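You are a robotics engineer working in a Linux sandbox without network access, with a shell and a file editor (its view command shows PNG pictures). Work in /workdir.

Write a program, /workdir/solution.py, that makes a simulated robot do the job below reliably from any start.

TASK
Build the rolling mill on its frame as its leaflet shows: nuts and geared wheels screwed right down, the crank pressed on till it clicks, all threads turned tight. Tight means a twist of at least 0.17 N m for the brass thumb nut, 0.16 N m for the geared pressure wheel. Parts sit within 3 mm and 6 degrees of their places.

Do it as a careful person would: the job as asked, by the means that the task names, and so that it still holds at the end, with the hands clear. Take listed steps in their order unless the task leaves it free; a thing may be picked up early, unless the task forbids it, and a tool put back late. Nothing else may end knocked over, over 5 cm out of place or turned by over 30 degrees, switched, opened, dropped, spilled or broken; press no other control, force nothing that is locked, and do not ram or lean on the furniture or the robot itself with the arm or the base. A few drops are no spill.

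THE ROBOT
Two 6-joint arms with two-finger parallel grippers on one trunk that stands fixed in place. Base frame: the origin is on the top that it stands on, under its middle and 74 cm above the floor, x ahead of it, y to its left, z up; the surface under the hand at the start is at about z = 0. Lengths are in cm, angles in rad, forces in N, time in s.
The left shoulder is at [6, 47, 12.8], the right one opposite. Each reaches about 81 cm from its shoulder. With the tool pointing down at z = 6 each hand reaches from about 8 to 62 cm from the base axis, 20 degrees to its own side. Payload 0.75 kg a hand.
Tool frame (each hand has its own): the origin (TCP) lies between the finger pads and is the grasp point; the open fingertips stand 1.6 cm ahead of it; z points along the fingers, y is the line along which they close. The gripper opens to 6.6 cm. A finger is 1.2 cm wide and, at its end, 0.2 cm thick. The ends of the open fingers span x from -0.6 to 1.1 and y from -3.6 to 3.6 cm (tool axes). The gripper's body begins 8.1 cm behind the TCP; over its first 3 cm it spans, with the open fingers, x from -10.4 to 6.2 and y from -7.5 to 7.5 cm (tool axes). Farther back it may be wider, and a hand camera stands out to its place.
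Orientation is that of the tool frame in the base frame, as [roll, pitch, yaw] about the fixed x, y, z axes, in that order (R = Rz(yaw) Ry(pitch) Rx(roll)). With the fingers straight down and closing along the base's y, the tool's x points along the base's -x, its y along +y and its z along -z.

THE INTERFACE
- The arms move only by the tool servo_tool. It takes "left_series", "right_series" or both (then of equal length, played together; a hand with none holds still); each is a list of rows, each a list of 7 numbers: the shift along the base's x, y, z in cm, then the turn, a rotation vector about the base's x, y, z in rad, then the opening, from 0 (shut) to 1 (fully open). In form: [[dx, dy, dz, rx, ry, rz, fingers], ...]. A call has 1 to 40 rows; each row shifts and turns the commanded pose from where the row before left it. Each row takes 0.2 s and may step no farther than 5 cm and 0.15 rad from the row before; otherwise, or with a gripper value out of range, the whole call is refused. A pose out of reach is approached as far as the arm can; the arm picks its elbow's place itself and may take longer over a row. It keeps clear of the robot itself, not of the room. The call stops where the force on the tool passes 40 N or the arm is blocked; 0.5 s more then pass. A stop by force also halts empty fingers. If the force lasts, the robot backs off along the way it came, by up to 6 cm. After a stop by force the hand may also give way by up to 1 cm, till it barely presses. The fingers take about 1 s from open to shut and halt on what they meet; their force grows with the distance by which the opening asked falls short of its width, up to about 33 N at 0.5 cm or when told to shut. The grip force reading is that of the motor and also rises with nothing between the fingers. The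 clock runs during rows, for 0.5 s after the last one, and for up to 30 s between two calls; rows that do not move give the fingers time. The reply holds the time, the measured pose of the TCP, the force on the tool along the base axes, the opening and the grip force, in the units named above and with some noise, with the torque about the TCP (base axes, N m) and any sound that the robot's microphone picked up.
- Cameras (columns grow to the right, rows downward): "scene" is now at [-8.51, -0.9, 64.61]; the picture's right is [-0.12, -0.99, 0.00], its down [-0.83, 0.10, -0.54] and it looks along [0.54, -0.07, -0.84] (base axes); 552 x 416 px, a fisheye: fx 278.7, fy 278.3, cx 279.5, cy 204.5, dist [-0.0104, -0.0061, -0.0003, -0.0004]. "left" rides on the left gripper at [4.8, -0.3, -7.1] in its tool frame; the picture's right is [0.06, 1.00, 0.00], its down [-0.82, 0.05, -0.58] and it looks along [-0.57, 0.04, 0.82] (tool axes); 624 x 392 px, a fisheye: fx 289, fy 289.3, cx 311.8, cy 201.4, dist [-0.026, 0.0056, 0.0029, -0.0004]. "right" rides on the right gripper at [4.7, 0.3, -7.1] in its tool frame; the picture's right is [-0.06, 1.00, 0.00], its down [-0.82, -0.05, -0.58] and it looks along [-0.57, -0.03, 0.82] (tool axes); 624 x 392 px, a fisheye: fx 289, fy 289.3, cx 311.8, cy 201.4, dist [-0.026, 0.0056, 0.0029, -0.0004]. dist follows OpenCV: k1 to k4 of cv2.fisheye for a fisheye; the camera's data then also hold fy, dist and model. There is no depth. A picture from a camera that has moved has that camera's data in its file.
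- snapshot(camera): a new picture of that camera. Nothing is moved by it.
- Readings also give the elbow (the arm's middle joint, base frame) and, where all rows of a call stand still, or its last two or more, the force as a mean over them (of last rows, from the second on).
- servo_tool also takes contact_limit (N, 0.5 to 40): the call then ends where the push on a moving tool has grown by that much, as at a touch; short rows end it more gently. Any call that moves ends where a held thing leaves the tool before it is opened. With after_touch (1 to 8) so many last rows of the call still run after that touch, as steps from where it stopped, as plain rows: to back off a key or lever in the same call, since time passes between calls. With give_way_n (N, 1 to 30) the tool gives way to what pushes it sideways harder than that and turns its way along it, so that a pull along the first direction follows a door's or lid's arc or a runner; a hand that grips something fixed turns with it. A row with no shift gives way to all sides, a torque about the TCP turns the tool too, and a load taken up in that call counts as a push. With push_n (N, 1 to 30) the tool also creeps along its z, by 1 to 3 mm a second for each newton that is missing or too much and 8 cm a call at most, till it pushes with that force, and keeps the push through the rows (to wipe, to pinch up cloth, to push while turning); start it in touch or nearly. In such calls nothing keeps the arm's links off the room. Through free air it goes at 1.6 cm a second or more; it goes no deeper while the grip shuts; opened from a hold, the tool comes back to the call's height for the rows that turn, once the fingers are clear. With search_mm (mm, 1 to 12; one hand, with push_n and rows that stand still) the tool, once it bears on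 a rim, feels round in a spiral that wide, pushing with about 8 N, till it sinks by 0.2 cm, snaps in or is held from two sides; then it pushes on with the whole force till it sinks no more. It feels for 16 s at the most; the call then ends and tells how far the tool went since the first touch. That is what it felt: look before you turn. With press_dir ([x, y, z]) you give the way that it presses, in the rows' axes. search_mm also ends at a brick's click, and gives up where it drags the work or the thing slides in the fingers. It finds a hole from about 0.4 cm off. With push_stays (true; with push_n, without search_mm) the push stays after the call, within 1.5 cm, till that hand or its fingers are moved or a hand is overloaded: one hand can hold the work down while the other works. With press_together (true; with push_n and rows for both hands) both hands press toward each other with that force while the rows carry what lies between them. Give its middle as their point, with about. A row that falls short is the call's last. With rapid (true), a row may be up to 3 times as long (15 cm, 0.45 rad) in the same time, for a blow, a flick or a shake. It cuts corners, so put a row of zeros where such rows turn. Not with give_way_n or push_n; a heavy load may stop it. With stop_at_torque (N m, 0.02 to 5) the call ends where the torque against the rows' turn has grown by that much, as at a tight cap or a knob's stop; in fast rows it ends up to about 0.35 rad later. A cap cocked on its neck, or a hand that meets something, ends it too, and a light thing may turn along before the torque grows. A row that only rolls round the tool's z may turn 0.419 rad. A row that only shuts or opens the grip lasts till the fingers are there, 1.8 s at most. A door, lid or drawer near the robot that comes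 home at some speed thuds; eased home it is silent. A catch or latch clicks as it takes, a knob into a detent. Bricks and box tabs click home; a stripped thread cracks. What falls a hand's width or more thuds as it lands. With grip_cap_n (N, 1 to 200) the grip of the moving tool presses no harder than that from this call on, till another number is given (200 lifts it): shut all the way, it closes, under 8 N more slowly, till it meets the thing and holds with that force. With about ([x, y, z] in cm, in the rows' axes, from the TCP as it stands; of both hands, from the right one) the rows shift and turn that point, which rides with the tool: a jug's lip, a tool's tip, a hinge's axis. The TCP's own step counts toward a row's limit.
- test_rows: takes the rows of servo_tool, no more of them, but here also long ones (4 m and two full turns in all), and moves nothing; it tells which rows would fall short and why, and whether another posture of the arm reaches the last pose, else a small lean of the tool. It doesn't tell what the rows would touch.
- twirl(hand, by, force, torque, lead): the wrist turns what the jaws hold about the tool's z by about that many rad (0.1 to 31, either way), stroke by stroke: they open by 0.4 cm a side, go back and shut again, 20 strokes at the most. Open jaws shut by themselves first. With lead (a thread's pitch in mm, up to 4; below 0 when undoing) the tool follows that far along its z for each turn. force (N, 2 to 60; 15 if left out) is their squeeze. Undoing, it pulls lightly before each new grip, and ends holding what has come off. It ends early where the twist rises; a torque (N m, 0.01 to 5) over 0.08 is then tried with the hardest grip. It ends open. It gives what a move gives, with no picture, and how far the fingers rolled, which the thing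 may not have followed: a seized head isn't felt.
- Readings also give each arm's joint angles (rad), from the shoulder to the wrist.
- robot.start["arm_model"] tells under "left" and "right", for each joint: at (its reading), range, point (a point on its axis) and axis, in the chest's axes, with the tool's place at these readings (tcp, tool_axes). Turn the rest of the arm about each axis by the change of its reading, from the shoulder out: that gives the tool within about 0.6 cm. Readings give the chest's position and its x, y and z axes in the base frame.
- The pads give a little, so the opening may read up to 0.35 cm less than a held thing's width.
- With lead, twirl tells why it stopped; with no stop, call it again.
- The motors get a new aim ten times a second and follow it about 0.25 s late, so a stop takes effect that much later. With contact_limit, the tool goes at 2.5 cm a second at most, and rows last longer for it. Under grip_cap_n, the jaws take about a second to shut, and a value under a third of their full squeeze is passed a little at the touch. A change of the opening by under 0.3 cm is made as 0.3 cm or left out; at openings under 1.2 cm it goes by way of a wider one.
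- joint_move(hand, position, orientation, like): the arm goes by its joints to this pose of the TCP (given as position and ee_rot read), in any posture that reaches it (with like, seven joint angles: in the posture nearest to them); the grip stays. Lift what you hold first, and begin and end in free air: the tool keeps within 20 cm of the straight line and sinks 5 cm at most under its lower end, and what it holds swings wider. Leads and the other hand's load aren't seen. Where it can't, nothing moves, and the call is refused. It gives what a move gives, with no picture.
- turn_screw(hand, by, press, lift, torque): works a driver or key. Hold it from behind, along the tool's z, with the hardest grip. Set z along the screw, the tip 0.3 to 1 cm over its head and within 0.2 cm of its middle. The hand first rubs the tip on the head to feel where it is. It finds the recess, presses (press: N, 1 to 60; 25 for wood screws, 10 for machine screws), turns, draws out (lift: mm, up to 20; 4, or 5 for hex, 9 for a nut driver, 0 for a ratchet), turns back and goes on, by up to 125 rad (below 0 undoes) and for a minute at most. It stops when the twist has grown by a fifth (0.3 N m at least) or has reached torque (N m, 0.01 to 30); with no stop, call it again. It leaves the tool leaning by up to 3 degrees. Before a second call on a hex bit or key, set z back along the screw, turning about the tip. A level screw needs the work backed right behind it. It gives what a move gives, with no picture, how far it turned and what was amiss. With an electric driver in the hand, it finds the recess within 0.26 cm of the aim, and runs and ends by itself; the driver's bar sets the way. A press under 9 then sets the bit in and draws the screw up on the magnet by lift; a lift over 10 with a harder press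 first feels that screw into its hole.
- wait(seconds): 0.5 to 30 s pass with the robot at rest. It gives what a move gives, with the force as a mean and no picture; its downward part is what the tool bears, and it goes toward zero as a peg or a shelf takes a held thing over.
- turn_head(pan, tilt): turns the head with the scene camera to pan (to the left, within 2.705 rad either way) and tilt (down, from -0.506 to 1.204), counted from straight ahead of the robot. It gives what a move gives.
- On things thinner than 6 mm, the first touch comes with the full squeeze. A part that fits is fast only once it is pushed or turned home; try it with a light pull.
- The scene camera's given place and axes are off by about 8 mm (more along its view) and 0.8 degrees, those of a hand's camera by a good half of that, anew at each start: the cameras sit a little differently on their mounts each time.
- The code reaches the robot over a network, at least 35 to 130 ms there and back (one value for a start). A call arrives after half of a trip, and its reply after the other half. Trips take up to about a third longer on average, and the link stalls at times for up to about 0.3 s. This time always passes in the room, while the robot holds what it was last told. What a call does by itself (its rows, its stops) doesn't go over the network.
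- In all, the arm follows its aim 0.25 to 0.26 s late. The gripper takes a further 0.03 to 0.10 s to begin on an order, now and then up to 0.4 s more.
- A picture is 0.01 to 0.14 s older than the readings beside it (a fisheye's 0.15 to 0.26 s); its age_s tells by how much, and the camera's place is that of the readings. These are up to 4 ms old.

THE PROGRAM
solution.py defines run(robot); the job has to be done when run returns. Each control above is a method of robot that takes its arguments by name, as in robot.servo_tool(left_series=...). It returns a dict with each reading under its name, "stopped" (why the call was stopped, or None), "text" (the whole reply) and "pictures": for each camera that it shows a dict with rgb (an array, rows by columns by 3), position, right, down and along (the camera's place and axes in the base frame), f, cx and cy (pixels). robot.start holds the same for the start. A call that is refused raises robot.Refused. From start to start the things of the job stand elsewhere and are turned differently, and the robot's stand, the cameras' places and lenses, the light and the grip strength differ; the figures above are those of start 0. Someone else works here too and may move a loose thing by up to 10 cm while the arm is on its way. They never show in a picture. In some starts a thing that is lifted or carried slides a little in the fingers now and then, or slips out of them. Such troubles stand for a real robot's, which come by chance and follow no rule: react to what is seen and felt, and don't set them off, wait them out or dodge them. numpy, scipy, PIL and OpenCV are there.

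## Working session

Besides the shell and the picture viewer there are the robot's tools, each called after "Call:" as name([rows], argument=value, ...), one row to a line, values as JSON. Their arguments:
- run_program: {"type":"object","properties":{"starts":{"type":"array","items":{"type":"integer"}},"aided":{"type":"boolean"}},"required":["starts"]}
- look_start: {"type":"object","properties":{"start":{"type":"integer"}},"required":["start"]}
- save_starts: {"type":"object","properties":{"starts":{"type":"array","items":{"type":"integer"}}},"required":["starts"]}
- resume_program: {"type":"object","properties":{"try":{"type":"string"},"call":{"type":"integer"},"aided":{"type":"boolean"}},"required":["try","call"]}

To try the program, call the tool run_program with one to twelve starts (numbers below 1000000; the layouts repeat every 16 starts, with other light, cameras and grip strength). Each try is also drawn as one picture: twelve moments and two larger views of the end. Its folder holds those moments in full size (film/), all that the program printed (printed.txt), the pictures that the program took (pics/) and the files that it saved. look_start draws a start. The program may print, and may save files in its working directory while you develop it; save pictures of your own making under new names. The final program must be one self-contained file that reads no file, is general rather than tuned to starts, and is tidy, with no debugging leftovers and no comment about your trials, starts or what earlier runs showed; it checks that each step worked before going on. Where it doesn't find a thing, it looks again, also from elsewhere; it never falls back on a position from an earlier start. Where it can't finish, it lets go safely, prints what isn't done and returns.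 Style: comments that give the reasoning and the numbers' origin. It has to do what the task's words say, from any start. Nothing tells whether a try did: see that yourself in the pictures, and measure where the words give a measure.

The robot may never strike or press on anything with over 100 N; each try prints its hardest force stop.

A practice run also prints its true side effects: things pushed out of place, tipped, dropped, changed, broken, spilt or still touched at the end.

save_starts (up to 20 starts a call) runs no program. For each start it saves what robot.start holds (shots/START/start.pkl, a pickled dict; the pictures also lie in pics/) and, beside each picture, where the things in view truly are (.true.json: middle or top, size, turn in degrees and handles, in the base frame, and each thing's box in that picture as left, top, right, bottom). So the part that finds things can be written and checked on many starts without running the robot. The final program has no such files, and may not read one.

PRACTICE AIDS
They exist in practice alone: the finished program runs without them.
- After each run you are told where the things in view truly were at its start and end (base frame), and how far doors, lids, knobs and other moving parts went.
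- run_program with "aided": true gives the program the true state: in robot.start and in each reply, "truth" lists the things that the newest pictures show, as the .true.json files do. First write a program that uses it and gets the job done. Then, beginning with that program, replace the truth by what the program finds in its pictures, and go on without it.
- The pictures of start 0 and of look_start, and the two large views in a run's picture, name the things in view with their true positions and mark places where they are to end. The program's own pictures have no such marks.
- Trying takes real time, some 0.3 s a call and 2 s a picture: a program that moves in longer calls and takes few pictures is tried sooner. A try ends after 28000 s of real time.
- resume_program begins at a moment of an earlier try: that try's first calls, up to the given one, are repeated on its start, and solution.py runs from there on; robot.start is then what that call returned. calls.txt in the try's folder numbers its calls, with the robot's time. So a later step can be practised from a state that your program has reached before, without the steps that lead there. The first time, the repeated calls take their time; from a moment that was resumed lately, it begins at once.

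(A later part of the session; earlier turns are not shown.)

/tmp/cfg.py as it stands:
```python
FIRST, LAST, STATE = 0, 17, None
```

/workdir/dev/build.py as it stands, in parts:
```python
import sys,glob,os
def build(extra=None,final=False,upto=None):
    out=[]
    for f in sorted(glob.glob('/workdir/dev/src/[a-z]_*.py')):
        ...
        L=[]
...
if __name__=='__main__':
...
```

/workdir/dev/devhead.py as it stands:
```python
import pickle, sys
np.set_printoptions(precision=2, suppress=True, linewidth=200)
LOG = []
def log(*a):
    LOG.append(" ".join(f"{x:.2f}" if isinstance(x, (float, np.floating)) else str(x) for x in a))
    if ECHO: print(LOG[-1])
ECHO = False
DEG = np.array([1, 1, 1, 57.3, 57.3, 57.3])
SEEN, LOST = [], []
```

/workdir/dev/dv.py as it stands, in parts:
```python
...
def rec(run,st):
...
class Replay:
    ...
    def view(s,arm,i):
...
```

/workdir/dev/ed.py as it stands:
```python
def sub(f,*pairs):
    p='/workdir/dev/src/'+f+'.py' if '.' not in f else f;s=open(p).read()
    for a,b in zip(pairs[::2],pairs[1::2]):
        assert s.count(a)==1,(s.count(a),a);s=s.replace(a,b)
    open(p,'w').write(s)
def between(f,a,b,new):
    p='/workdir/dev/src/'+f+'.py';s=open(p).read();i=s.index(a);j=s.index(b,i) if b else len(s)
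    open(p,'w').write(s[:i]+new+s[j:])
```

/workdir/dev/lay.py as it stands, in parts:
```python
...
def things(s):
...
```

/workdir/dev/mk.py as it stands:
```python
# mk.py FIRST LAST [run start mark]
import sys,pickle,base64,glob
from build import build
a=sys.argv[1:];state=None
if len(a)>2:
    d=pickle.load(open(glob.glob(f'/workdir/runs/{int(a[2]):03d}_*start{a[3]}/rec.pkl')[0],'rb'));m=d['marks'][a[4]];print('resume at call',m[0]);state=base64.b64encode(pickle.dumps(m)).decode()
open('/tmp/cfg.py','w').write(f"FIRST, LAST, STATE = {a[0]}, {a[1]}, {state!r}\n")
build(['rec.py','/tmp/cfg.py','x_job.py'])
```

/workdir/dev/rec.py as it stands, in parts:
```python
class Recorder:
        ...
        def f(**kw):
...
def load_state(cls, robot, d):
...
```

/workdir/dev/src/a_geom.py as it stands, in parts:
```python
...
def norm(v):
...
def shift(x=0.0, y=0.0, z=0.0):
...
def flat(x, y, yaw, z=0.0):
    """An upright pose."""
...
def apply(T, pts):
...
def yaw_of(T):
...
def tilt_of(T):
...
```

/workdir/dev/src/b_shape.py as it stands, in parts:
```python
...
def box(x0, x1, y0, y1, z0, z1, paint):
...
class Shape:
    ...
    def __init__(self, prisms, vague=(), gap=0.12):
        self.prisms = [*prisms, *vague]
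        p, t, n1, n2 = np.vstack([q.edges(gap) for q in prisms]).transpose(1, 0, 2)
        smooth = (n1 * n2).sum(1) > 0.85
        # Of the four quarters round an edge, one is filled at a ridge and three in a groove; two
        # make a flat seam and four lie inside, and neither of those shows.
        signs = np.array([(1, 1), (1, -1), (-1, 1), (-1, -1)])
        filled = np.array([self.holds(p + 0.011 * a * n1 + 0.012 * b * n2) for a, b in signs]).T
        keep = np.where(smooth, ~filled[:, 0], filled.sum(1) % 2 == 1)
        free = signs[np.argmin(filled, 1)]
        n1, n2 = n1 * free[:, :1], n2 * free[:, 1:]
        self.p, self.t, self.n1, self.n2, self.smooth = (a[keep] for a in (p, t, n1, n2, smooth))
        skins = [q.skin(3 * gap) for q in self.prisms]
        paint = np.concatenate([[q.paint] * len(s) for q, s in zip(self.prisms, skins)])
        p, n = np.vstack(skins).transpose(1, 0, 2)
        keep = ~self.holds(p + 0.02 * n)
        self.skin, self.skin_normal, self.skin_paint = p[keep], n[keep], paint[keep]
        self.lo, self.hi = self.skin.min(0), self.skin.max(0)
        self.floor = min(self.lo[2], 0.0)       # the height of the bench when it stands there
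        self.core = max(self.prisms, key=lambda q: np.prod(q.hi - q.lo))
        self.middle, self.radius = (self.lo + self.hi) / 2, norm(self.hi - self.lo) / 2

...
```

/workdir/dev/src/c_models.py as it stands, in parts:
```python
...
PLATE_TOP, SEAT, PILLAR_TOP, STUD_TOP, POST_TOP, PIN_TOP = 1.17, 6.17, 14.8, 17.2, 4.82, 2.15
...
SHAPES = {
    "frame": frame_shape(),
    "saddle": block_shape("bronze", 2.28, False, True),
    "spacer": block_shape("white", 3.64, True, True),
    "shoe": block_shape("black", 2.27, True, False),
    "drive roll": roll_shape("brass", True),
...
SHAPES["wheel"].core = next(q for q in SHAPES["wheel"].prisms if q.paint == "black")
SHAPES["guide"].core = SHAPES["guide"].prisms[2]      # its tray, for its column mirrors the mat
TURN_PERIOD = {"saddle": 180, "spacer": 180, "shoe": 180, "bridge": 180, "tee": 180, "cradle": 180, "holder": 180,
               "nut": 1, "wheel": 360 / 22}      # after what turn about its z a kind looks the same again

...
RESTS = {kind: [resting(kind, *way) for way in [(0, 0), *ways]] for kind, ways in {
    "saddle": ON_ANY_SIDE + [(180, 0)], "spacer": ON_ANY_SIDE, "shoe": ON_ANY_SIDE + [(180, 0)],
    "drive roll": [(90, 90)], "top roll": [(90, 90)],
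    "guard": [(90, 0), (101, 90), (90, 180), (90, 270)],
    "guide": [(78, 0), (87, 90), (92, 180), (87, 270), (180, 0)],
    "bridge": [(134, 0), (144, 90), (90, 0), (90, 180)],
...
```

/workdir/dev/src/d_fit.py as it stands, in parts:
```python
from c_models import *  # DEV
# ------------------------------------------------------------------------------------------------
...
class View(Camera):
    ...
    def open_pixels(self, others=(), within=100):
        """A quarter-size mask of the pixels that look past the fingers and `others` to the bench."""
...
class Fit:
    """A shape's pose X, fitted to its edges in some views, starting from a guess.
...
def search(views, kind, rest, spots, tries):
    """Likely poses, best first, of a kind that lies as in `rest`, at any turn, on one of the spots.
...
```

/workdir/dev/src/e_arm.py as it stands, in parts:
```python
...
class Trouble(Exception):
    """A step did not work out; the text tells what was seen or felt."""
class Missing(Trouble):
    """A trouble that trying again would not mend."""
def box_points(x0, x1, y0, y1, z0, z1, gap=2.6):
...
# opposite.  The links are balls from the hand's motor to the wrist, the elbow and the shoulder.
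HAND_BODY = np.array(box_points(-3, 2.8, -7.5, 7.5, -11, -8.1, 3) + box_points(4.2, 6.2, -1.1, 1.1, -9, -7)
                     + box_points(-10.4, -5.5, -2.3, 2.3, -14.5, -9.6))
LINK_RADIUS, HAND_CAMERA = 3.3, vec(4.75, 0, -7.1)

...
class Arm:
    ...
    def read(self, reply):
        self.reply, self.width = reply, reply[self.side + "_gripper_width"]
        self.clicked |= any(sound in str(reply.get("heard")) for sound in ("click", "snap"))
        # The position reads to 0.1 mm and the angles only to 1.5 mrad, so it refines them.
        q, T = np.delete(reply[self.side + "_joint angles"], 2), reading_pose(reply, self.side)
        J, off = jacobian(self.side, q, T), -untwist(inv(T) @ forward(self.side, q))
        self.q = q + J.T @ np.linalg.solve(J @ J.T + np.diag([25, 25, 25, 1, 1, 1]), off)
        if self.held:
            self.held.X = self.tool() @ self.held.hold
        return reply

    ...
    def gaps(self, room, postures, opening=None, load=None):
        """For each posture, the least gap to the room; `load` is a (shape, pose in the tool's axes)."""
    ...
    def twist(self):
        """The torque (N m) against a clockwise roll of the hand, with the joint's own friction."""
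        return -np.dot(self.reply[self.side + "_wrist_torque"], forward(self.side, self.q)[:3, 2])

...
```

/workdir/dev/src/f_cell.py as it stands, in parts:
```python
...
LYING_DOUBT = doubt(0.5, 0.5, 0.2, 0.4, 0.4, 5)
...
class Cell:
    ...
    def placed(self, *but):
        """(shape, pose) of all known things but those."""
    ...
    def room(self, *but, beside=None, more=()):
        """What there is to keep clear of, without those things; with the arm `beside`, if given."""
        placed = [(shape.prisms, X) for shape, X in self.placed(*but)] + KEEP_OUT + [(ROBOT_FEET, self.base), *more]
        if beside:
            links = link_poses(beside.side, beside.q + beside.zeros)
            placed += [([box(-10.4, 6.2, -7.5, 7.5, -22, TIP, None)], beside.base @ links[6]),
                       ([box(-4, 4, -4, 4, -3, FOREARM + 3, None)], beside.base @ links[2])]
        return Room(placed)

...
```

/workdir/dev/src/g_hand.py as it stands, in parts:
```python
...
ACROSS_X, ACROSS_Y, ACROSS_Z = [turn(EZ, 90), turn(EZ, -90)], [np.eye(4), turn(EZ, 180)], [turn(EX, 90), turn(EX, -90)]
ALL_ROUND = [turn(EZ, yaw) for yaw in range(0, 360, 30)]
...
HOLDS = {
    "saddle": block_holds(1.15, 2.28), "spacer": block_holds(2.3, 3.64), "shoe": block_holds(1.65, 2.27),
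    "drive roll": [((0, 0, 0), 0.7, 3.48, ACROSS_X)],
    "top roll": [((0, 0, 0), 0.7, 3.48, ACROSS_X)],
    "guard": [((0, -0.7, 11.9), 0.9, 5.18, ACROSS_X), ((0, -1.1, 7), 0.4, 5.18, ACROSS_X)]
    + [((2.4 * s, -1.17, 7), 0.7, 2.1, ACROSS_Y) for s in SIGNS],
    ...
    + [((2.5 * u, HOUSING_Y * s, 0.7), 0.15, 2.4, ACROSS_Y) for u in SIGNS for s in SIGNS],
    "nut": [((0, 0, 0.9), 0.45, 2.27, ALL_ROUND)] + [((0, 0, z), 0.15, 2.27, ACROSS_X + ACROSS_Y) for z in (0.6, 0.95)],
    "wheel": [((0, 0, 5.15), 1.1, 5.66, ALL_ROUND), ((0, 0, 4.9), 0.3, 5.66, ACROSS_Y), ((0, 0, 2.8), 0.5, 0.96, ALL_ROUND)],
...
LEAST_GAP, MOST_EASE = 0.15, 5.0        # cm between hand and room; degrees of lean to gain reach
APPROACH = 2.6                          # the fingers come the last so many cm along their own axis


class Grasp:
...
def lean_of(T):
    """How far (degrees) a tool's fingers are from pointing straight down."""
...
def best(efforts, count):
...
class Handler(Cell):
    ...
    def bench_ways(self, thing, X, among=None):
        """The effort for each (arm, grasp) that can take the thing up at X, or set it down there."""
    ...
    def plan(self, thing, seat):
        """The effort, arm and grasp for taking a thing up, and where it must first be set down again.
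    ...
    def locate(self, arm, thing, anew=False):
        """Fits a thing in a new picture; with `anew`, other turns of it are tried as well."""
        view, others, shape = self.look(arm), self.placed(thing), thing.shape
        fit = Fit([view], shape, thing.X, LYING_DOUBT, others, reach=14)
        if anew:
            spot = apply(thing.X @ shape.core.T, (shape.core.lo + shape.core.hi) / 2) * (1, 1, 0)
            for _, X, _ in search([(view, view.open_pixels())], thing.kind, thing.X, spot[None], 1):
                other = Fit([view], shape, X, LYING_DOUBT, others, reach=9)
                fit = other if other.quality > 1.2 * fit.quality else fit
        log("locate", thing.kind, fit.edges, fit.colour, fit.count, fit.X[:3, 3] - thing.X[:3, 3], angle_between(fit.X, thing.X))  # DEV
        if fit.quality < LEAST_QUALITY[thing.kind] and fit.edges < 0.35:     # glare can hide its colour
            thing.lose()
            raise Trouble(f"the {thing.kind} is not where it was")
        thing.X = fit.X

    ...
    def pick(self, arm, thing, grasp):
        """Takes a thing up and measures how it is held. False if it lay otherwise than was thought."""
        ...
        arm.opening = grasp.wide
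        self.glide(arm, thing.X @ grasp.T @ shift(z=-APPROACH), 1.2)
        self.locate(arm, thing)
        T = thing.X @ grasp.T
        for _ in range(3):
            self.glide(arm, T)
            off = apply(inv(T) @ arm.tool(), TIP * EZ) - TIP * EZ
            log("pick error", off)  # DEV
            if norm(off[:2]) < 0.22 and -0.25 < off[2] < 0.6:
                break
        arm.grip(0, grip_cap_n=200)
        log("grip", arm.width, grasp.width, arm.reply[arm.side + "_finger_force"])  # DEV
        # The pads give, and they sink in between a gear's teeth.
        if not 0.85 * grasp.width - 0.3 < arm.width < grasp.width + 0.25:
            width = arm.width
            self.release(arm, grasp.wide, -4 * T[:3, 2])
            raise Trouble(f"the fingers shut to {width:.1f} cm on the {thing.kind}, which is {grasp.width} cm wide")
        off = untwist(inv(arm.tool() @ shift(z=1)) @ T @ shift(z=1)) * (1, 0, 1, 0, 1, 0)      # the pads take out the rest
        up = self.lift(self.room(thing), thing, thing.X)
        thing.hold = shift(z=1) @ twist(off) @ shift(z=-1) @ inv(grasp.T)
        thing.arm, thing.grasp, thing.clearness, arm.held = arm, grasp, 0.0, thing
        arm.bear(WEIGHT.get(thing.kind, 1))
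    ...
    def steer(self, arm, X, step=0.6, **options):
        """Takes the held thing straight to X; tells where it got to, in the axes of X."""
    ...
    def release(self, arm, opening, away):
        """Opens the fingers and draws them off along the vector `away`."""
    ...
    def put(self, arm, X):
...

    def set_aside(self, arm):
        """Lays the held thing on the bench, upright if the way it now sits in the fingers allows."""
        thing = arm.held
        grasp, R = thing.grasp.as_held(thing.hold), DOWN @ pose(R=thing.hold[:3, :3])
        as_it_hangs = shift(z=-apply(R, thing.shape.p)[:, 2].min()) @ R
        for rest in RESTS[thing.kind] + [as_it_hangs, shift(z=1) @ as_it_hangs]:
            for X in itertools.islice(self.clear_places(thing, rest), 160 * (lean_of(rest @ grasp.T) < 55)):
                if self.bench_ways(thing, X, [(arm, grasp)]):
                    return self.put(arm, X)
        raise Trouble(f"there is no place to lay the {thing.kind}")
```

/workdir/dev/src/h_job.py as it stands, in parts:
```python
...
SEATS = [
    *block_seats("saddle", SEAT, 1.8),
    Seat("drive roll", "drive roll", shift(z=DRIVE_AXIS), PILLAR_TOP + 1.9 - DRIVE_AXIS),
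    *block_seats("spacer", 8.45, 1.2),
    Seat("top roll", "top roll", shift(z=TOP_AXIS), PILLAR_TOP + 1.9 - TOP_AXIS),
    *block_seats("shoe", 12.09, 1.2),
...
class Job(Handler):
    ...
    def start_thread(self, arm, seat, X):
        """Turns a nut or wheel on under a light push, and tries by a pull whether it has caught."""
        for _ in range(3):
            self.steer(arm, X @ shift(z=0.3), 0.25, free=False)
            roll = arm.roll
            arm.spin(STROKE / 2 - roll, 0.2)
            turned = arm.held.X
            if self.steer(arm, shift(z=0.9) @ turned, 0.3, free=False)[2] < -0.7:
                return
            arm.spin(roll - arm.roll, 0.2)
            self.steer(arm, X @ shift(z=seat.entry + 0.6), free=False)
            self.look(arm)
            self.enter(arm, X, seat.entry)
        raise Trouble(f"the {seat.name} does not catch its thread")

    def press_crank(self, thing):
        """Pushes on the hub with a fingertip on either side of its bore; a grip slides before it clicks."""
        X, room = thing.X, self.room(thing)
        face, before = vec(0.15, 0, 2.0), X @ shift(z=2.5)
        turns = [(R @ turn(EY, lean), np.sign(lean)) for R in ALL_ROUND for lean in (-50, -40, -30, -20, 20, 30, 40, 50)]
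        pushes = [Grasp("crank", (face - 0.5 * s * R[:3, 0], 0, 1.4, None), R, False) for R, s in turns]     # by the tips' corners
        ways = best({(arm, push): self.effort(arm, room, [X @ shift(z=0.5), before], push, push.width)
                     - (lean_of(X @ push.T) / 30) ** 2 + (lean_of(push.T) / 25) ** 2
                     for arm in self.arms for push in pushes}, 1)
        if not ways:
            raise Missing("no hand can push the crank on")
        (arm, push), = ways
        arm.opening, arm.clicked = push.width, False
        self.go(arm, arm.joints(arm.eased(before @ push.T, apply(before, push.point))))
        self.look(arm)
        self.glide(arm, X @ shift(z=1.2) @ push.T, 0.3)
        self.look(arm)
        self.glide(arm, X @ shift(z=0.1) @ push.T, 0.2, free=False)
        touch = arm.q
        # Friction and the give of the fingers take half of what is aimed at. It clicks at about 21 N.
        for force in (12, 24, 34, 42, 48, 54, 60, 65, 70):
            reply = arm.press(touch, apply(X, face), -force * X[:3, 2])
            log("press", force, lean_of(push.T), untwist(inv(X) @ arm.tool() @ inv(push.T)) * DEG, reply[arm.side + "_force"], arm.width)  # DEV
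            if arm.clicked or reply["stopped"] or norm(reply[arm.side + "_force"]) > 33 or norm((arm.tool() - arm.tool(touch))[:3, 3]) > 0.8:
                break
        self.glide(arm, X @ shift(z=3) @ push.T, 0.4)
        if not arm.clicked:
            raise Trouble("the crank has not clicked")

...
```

```bash
cd /workdir/dev; cat > e40.py <<'E'
from ed import *
sub('b_shape','        self.prisms = [*prisms, *vague]\n','        self.prisms = self.bulk = [*prisms, *vague]\n')
sub('c_models','''      # its tray, for its column mirrors the mat
''','''      # its tray, for its column mirrors the mat
SHAPES["guard"].bulk = [SHAPES["guard"].prisms[0], box(-2.59, 2.59, -2.22, -0.12, 0, 13.39, None)]    # to keep clear of
''')
sub('f_cell','placed = [(shape.prisms, X) for shape, X in self.placed(*but)]','placed = [(shape.bulk, X) for shape, X in self.placed(*but)]')
sub('e_arm','''HAND_BODY = np.array(box_points(-3, 2.8, -7.5, 7.5, -11, -8.1, 3) + box_points(4.2, 6.2, -1.1, 1.1, -9, -7)
                     + box_points(-10.4, -5.5, -2.3, 2.3, -14.5, -9.6))
''','''HAND_BODY = np.array(box_points(-3, 2.8, -7.5, 7.5, -8.1, -8.1, 1.5) + box_points(-3, 2.8, -7.5, 7.5, -11, -11, 3)
                     + box_points(4.2, 6.2, -1.1, 1.1, -9, -7)
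                     + box_points(-10.4, -5.5, -2.3, 2.3, -9.4, -9.4, 1.3) + box_points(-10.4, -5.5, -2.3, 2.3, -14.5, -12))
''')
sub('g_hand','''[((0, 0, z), 0.15, 2.27, ACROSS_X + ACROSS_Y) for z in (0.6, 0.95)]''','''[((0, 0, z), 0.15, 2.27, ALL_ROUND) for z in (0.6, 0.95)]''',
'''        """Fits a thing in a new picture; with `anew`, other turns of it are tried as well."""''',
'''        """Fits a thing in a new picture; `anew` tries other turns of it, and after a fall other sides up."""''',
'''            for _, X, _ in search([(view, view.open_pixels())], thing.kind, thing.X, spot[None], 1):
                other = Fit([view], shape, X, LYING_DOUBT, others, reach=9)
                fit = other if other.quality > 1.2 * fit.quality else fit
''','''            level = shift(z=apply(thing.X, shape.p)[:, 2].min())
            rests = [thing.X] + [level @ rest for rest in RESTS[thing.kind] if thing.missed_at]
            fits = [Fit([view], shape, X, LYING_DOUBT, others, reach=9) for rest in rests
                    for _, X, _ in search([(view, view.open_pixels())], thing.kind, rest, spot[None], 1)]
            log("  anew", fit.evidence, *(f.evidence for f in fits))  # DEV
            fit = max([fit] + [f for f in fits if f.evidence > 1.12 * fit.evidence], key=lambda f: f.evidence)
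''',
'''            if norm(off[:2]) < 0.22 and -0.25 < off[2] < 0.6:
                break
''','''            if norm(off[:2]) < 0.22 and -0.25 < off[2] < 0.6:
                break
            if off[2] < -1.0:       # by itself, the arm stops 0.75 cm short at the most
                self.release(arm, grasp.wide, -4 * T[:3, 2])
                raise Trouble(f"the hand met something on its way to the {thing.kind}")
''')
sub('h_job','''            turned = arm.held.X
            if self.steer(arm, shift(z=0.9) @ turned, 0.3, free=False)[2] < -0.7:
                return
''','''            if self.has_caught(arm):
                return
''','''        """Turns a nut or wheel on under a light push, and tries by a pull whether it has caught."""''',
'''        """Turns a nut or wheel on to its thread under a light push."""''',
'''    def press_crank(self, thing):''','''    def has_caught(self, arm):
        """Tries the held part by a light pull. A stretched arm may stick, so it pulls till that is felt."""
        X = arm.held.X
        for up in (0.9, 1.4):
            if up + self.steer(arm, shift(z=up) @ X, 0.3, free=False)[2] > 0.25:
                return False
            if arm.force[2] < -10:
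                break
        return True

    def press_crank(self, thing):''','''norm(reply[arm.side + "_force"]) > 33''','''norm(arm.force) > 33''')
sub('e_arm','''        self.reply, self.width = reply, reply[self.side + "_gripper_width"]
''','''        self.reply = reply  # DEV
        self.width, self.force, self.torque = (reply[f"{self.side}_{name}"] for name in ("gripper_width", "force", "wrist_torque"))
''','''-np.dot(self.reply[self.side + "_wrist_torque"], ''','''-np.dot(self.torque, ''')
E
python e40.py; grep -n "\.reply" src/*.py | grep -v "# DEV" ; python t54.py
```

```text
(429, 431, 433) | 0.64 0.46 n187 found 120 z0.61 | 0.43 0.31 n248 found 107 z0.83
(435,) | 0.68 0.62 n86 found 58 z0.64 | 0.32 0.29 n100 found 32 z0.77
(437,) | 0.68 0.59 n110 found 75 z0.65 | 0.30 0.29 n115 found 35 z0.71
(425,) | 0.66 0.60 n76 found 50 z0.71 | 0.41 0.38 n120 found 49 z0.89
(467,) | 0.56 0.45 n77 found 43 z0.62 | 0.54 0.43 n114 found 62 z0.79
(469,) | 0.54 0.41 n90 found 49 z0.50 | 0.51 0.38 n134 found 68 z0.79
(517, 519, 521) | 0.52 0.42 n108 found 55 z0.53 | 0.47 0.40 n165 found 78 z0.77
```

```bash
cd /workdir/dev; ./lg 27 13 "crank side nut 2" "" 20; cat > t57.py <<'E'
from dv import *
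d=rec(27,13);j=load_state(Job,None,d['state'])
for t in j.things:
    if not t.fitted and t.X is not None: print(t.kind,t.X[:3,3],round(tilt_of(t.X)),round(yaw_of(t.X)))
t=[t for t in j.things if t.kind=='nut' and not t.fitted][0];t0=time.time()
p=j.plan(t,SEATS[12]);print(LOG[-1],time.time()-t0)
if p: print(p[0],p[1].side,lean_of(t.X@p[2].T),p[3])
E
python t57.py
```

```text
===== crank side nut 2 993.80 515
LOST nut 522 16
 fits .42(5,-12,1 t180 n116) .41(5,-12,-0 t0 n112) .38(5,-12,2 t180 n108) .32(5,-12,0 t18 n114) .26(12,-14,3 t68 n58)
Traceback (most recent call last):
 File "solution.py", line 2222, in run
 persist(seat.name, job.fit, seat)
 ~~~~~~~^^^^^^^^^^^^^^^^^^^^^^^^^^
 File "solution.py", line 2142, in persist
 return action(*arguments)
 File "solution.py", line 2099, in fit
 thing = self.fetch(seat)
 File "solution.py", line 2084, in fetch
 raise Missing(f"no hand can get at the {seat.kind}")
<run_path>.Missing: no hand can get at the nut

frame [0. 0. 0.] 0 0
cradle [-1.73 27.83 -0.07] 0 27
tee [ 15.23 -21.56   2.72] 0 3
crank [  7.42 -26.5    0.03] 0 -85
holder [ 15.21 -21.6    0.01] 0 3
nut [  5.06 -11.76   1.46] 180 -92
wheel [  7.64 -14.47   0.08] 0 17
wheel [ 19.39 -31.25  -0.01] 0 24
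plan crank side nut picks 0 ends 12 both 0
plan crank side nut picks 0 ends 12 both 0 0.9867382049560547
```

```bash
cd /workdir/dev; python - <<'E'
import glob,re
for f in sorted(glob.glob('/workdir/runs/0*_start*/log.txt')):
    L=[l for l in open(f).read().split('\n') if not l.startswith(('frame','plan','  ')) and ' snap ' not in l]
    for i,l in enumerate(L):
        if 'left the tool' in l and l.startswith('#'):
            nxt=[x for x in L[i:] if x.startswith('fetch')][:1]
            print(f[14:25],l[:45].split('stopped')[0],l.split('stopped')[1][:10],'| before:',L[i-1][:28],'| after:',re.sub(' +',' ',nxt[0])[6:110] if nxt else '')
E
```

```text
012_start0/ #328 servo_tool t=523.4   in row 5  | before: #327 servo_tool t=520.7 None | after: 
015_start14 #166 servo_tool t=285.7   in row 8  | before: go left 0.25 3 13 [ 0.33  4. | after: crank side shoe left lean 0 [-28.71 9.59 -0.02] relay [-15.58 -22.71 0. ]
015_start14 #191 servo_tool t=325.5   in row 7  | before: go left 0.25 3 9 [-16.58 -23 | after: crank side shoe left lean 0 [-15.76 -22.44 -0.25] relay False
026_start3/ #85 servo_tool t=170.3   in row 5  | before: grip 2.32 2.31 32.30 | after: crank side saddle right lean 0.06 [0. 0. 1.15] [-13.77 4.36 -0.03] tilt 0.06 relay False
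027_start10 #425 servo_tool t=776.5   in row 4  | before: steer [-0.    0.05  0.12  0. | after: crank side nut left lean 7.93 [0. 0. 0.9] [ 2.54 -3.98 16.85] tilt 7.93 relay False
027_start11 #71 servo_tool t=169.1   in row 6  | before: grip 2.27 2.31 32.70 | after: crank side saddle left lean 0.03 [0. 0. 1.15] [14.55 3.64 -0.11] tilt 0.03 relay False
027_start11 #612 servo_tool t=1185.4   in row 6  | before: grip 5.18 5.66 33.40 | after: gear side wheel right lean 0.01 [0. 0. 5.15] [ 11.5 -14.63 0.52] tilt 0.01 relay (array([-16.41, -4.8 , 
027_start14 #602 servo_tool t=1114.6   in row 5  | before: grip 5.18 5.66 33.20 | after: crank side wheel left lean 0.03 [0. 0. 5.15] [-16.17 -20.22 -0.19] tilt 0.03 relay False
027_start14 #716 servo_tool t=1330.3   in row 14 | before: go right 0.25 2 1 [  0.   -1 | after: crank right lean 53.35 [0. 0. 1.] [ -3.22 -19.79 1.36] tilt 90.09 relay (array([-14.7 , -18.22, 6.53]), 
```

```bash
cd /workdir/dev; grep "^fetch.*wheel\|TROUBLE" /workdir/runs/027_start11/log.txt | sed -E 's/ +/ /g' | cut -c1-170 | tail -8; grep -c "make_room" src/*.py; cat src/a_geom.py | head -40
```

```text
TROUBLE the fingers shut to 0.0 cm on the saddle, which is 2.31 cm wide
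fetch gear side wheel right lean 0.02 [0. 0. 5.15] [ 13.07 -31.78 -0.01] tilt 0.02 relay (array([-16.41, -4.8 , 0. ]), 0.0)
TROUBLE the wheel slipped out of the fingers
fetch gear side wheel right lean 0.01 [0. 0. 5.15] [ 11.5 -14.63 0.52] tilt 0.01 relay (array([-16.41, -4.8 , 0. ]), 0.0)
fetch gear side wheel left lean 0.00 [0. 0. 5.15] [-16.41 -4.8 0. ] tilt 0.00 relay False
fetch crank side wheel right lean 44.94 [0. 0. 2.8] [ 22.17 -33.85 5.76] tilt 179.91 relay (array([-14.3 , -10.92, 2.83]), 90.0)
fetch crank side wheel right lean 33.75 [0. 0. 4.9] [-14.3 -10.92 2.83] tilt 90.00 relay (array([-16.42, -8.8 , 0. ]), 0.0)
fetch crank side wheel right lean 0.00 [0. 0. 5.15] [-16.42 -8.8 0. ] tilt 0.00 relay False
src/a_geom.py:0
src/b_shape.py:0
src/c_models.py:0
src/d_fit.py:0
src/e_arm.py:0
src/f_cell.py:0
src/g_hand.py:0
src/h_job.py:0
import copy
import functools
import itertools
import math
import time

import cv2
import numpy as np
from scipy.sparse.csgraph import dijkstra
from scipy.spatial.transform import Rotation

# ------------------------------------------------------------------------------------------------
# Geometry.  Lengths are in cm, poses are 4 x 4 matrices, and angles written out are in degrees.
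# ------------------------------------------------------------------------------------------------
EX, EY, EZ = np.eye(3)


def vec(*a):
    return np.array(a, float)


def norm(v):
    return float(np.linalg.norm(v))


def unit(v):
    return np.asarray(v, float) / max(norm(v), 1e-12)


def wrap(deg, period=360.0):
    return (deg + period / 2) % period - period / 2


def exp_rot(w):
    return cv2.Rodrigues(np.asarray(w, float))[0]


def log_rot(R):
    return Rotation.from_matrix(R[:3, :3]).as_rotvec()
```

```bash
cd /workdir/dev; cat > e41.py <<'E'
from ed import *
sub('a_geom','import time\n','import time  # DEV\n')
sub('g_hand','''    def set_aside(self, arm):
        """Lays the held thing on the bench, upright if the way it now sits in the fingers allows."""''',
'''    def set_aside(self, arm, away_from=(0, 0, 99)):
        """Lays the held thing on the bench, upright if the way it now sits in the fingers allows."""''',
'''                if self.bench_ways(thing, X, [(arm, grasp)]):
                    return self.put(arm, X)
        raise Trouble(f"there is no place to lay the {thing.kind}")''',
'''                if norm(X[:3, 3] - away_from) > HAND_SPAN and self.bench_ways(thing, X, [(arm, grasp)]):
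                    return self.put(arm, X)
        raise Trouble(f"there is no place to lay the {thing.kind}")

    def make_room(self, thing):
        """Where no hand can get at a thing, lays the nearest other loose part well away from it."""
        loose = {t: norm(t.middle - thing.middle) for t in self.things
                 if t.kind in HOLDS and t.kind != thing.kind and t.X is not None and not t.fitted}
        for other, distance in best(loose, None).items():
            for arm, grasp in self.bench_ways(other, other.X) if distance < HAND_SPAN else ():
                return self.pick(arm, other, grasp) and self.set_aside(arm, thing.middle)
        raise Missing(f"no hand can get at the {thing.kind}")''',
'''APPROACH = 2.6                          # the fingers come the last so many cm along their own axis
''','''APPROACH = 2.6                          # the fingers come the last so many cm along their own axis
HAND_SPAN = 14                          # a part farther off than this is not in the hand's way
''')
sub('h_job','''                raise Missing(f"no hand can get at the {seat.kind}")
''','''                self.make_room(things[0])
                continue
''')
E
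python e41.py; cat > t58.py <<'E'
# Monte Carlo: parts dropped near the frame at their stage -> is there a plan?
from dv import *
import builtins
rng=np.random.default_rng(int(sys.argv[2]));d=rec(27,sys.argv[1]);res={}
for si in (1,2,4,7,8,9,10,12,14,15,16):
    seat=SEATS[si];out=[]
    for n in range(8):
        j=load_state(Job,None,d['marks'][seat.name][1])
        t=[t for t in j.things if t.kind==seat.kind and not t.fitted][0];room=j.room(t)
        while True:
            r=rng.integers(len(RESTS[t.kind]));p=rng.normal(size=2)*(9,12)
            X=flat(*p,rng.uniform(0,360))@shift(*-apply(RESTS[t.kind][r],t.shape.middle)[:2])@RESTS[t.kind][r]
            if -8.4<p[0]<5.4 and -9.4<p[1]<10.7: X=shift(z=PLATE_TOP)@X
            if room.gaps(apply(shift(z=.1)@X,t.shape.skin)).min()>0: break
        t.X=X;pl=j.plan(t,seat)
        out.append('ok' if pl else f"NO({p[0]:.0f},{p[1]:.0f} r{r} {LOG[-1].split('picks')[1].split()[0]})")
    print(seat.name,*out,flush=True)
E
(timeout 550 python t58.py 2 1 > /tmp/o1 2>&1 &) ; timeout 550 python t58.py 10 2 > /tmp/o2 2>&1; cat /tmp/o1 /tmp/o2 | cut -c1-200
```

```text
plan crank side saddle picks 1 ends 40 both 0
plan crank side saddle picks 4 ends 40 both 0
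plan crank side saddle picks 3 ends 40 both 1
plan crank side saddle picks 18 ends 40 both 0
plan crank side saddle picks 8 ends 40 both 0
plan crank side saddle picks 20 ends 40 both 0
plan crank side saddle picks 11 ends 40 both 0
plan crank side saddle picks 26 ends 40 both 0
crank side saddle ok ok ok ok ok ok ok ok
plan drive roll picks 16 ends 2 both 0
plan drive roll picks 7 ends 2 both 0
plan drive roll picks 26 ends 2 both 0
plan drive roll picks 23 ends 2 both 0
plan drive roll picks 14 ends 2 both 0
plan drive roll picks 6 ends 2 both 0
plan drive roll picks 30 ends 2 both 0
plan drive roll picks 20 ends 2 both 2
drive roll ok ok ok ok ok ok ok ok
plan crank side spacer picks 42 ends 40 both 12
plan crank side spacer picks 7 ends 40 both 3
plan crank side spacer picks 0 ends 40 both 0
plan crank side spacer picks 44 ends 40 both 0
plan crank side spacer picks 51 ends 40 both 0
plan crank side spacer picks 18 ends 40 both 0
plan crank side spacer picks 51 ends 40 both 0
plan crank side spacer picks 30 ends 40 both 0
crank side spacer ok ok NO(-6,-3 r4 0) ok ok ok ok ok
plan crank side shoe picks 49 ends 40 both 0
plan crank side shoe picks 74 ends 40 both 4
plan crank side shoe picks 8 ends 40 both 4
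plan crank side shoe picks 47 ends 40 both 18
plan crank side shoe picks 8 ends 40 both 0
plan crank side shoe picks 21 ends 40 both 0
plan crank side shoe picks 20 ends 40 both 0
plan crank side shoe picks 25 ends 40 both 0
crank side shoe ok ok ok ok ok ok ok ok
plan gear guard picks 13 ends 18 both 0
plan gear guard picks 55 ends 18 both 5
plan gear guard picks 18 ends 18 both 0
plan gear guard picks 95 ends 18 both 13
plan gear guard picks 23 ends 18 both 0
plan gear guard picks 16 ends 18 both 0
plan gear guard picks 20 ends 18 both 0
plan gear guard picks 12 ends 18 both 0
gear guard ok ok ok ok ok ok ok ok
plan feed guide picks 15 ends 26 both 15
plan feed guide picks 14 ends 26 both 0
plan feed guide picks 39 ends 26 both 13
plan feed guide picks 2 ends 26 both 0
plan feed guide picks 7 ends 26 both 1
plan feed guide picks 22 ends 26 both 0
plan feed guide picks 2 ends 26 both 0
plan feed guide picks 14 ends 26 both 0
feed guide ok ok ok ok ok ok ok ok
plan bridge picks 38 ends 10 both 0
plan bridge picks 35 ends 10 both 0
plan bridge picks 13 ends 10 both 0
plan bridge picks 21 ends 10 both 0
plan bridge picks 44 ends 10 both 0
plan bridge picks 19 ends 10 both 0
plan bridge picks 20 ends 10 both 0
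plan bridge picks 48 ends 10 both 0
bridge ok ok ok ok ok ok ok ok
plan crank side nut picks 75 ends 12 both 0
plan crank side nut picks 3 ends 12 both 0
plan crank side nut picks 17 ends 12 both 0
plan crank side nut picks 6 ends 12 both 0
plan crank side nut picks 16 ends 12 both 0
plan crank side nut picks 86 ends 12 both 0
plan crank side nut picks 21 ends 12 both 0
plan crank side nut picks 307 ends 12 both 12
crank side nut ok ok ok ok ok ok ok ok
plan crank side wheel picks 25 ends 12 both 0
plan crank side wheel picks 60 ends 12 both 0
plan crank side wheel picks 91 ends 12 both 0
plan crank side wheel picks 54 ends 12 both 0
plan crank side wheel picks 81 ends 12 both 0
plan crank side wheel picks 182 ends 12 both 12
plan crank side wheel picks 61 ends 12 both 0
plan crank side wheel picks 45 ends 12 both 0
crank side wheel ok ok ok ok ok ok ok ok
plan tee handle picks 110 ends 38 both 23
plan tee handle picks 84 ends 38 both 6
plan tee handle picks 110 ends 38 both 16
plan tee handle picks 64 ends 38 both 13
plan tee handle picks 19 ends 38 both 0
plan tee handle picks 105 ends 38 both 19
plan tee handle picks 65 ends 38 both 9
plan tee handle picks 0 ends 38 both 0
tee handle ok ok ok ok ok ok ok NO(9,-3 r2 0)
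plan crank side saddle picks 24 ends 30 both 0
plan crank side saddle picks 1 ends 30 both 0
plan crank side saddle picks 12 ends 30 both 5
plan crank side saddle picks 0 ends 30 both 0
plan crank side saddle picks 51 ends 30 both 10
plan crank side saddle picks 0 ends 30 both 0
plan crank side saddle picks 21 ends 30 both 0
plan crank side saddle picks 30 ends 30 both 4
crank side saddle ok ok ok NO(9,-17 r3 0) ok NO(4,-1 r3 0) ok ok
plan drive roll picks 23 ends 2 both 0
plan drive roll picks 5 ends 2 both 0
plan drive roll picks 2 ends 2 both 0
plan drive roll picks 9 ends 2 both 1
plan drive roll picks 14 ends 2 both 0
plan drive roll picks 31 ends 2 both 0
plan drive roll picks 9 ends 2 both 2
plan drive roll picks 0 ends 2 both 0
drive roll ok ok ok ok ok ok ok NO(-8,1 r1 0)
plan crank side spacer picks 62 ends 28 both 5
plan crank side spacer picks 20 ends 28 both 0
plan crank side spacer picks 60 ends 28 both 0
plan crank side spacer picks 46 ends 28 both 0
plan crank side spacer picks 30 ends 28 both 0
plan crank side spacer picks 41 ends 28 both 0
plan crank side spacer picks 10 ends 28 both 0
plan crank side spacer picks 56 ends 28 both 0
crank side spacer ok ok ok ok ok ok ok ok
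plan crank side shoe picks 41 ends 30 both 0
plan crank side shoe picks 81 ends 30 both 4
plan crank side shoe picks 20 ends 30 both 0
plan crank side shoe picks 0 ends 30 both 0
plan crank side shoe picks 96 ends 30 both 4
plan crank side shoe picks 0 ends 30 both 0
plan crank side shoe picks 23 ends 30 both 0
plan crank side shoe picks 12 ends 30 both 2
crank side shoe ok ok ok NO(8,-9 r5 0) ok NO(7,-3 r0 0) ok ok
plan gear guard picks 12 ends 17 both 0
plan gear guard picks 109 ends 17 both 12
plan gear guard picks 7 ends 17 both 0
plan gear guard picks 37 ends 17 both 7
plan gear guard picks 38 ends 17 both 7
plan gear guard picks 24 ends 17 both 0
plan gear guard picks 70 ends 17 both 16
plan gear guard picks 30 ends 17 both 0
gear guard ok ok ok ok ok ok ok ok
plan feed guide picks 23 ends 17 both 12
plan feed guide picks 39 ends 17 both 11
plan feed guide picks 3 ends 17 both 0
plan feed guide picks 17 ends 17 both 0
plan feed guide picks 3 ends 17 both 0
plan feed guide picks 0 ends 17 both 0
plan feed guide picks 14 ends 17 both 0
plan feed guide picks 3 ends 17 both 0
feed guide ok ok ok ok ok NO(1,-7 r4 0) ok ok
plan bridge picks 67 ends 6 both 0
plan bridge picks 30 ends 6 both 0
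plan bridge picks 34 ends 6 both 0
plan bridge picks 48 ends 6 both 0
plan bridge picks 1 ends 6 both 0
plan bridge picks 43 ends 6 both 0
plan bridge picks 14 ends 6 both 0
plan bridge picks 17 ends 6 both 0
bridge ok ok ok ok ok ok ok ok
plan crank side nut picks 6 ends 12 both 0
plan crank side nut picks 7 ends 12 both 0
plan crank side nut picks 39 ends 12 both 0
plan crank side nut picks 176 ends 12 both 0
plan crank side nut picks 0 ends 12 both 0
plan crank side nut picks 83 ends 12 both 4
plan crank side nut picks 48 ends 12 both 0
plan crank side nut picks 11 ends 12 both 0
crank side nut ok ok ok ok NO(-3,-8 r2 0) ok ok ok
plan crank side wheel picks 130 ends 12 both 0
plan crank side wheel picks 175 ends 12 both 0
plan crank side wheel picks 21 ends 12 both 0
plan crank side wheel picks 152 ends 12 both 12
plan crank side wheel picks 38 ends 12 both 5
plan crank side wheel picks 16 ends 12 both 0
plan crank side wheel picks 174 ends 12 both 9
plan crank side wheel picks 19 ends 12 both 0
crank side wheel ok ok ok ok ok ok ok ok
plan tee handle picks 9 ends 24 both 0
plan tee handle picks 4 ends 24 both 0
plan tee handle picks 7 ends 24 both 0
plan tee handle picks 9 ends 24 both 0
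plan tee handle picks 28 ends 24 both 2
plan tee handle picks 94 ends 24 both 17
plan tee handle picks 19 ends 24 both 0
plan tee handle picks 154 ends 24 both 13
tee handle ok ok ok ok ok ok ok ok
plan crank picks 4 ends 7 both 0
plan crank picks 15 ends 7 both 0
plan crank picks 75 ends 7 both 4
plan crank picks 48 ends 7 both 0
plan crank picks 23 ends 7 both 0
plan crank picks 7 ends 7 both 0
plan crank picks 42 ends 7 both 0
plan crank picks 19 ends 7 both 0
crank ok ok ok ok ok ok ok ok
```

```bash
cd /workdir/dev; python mk.py 0 17
```

```text
2265 lines
```

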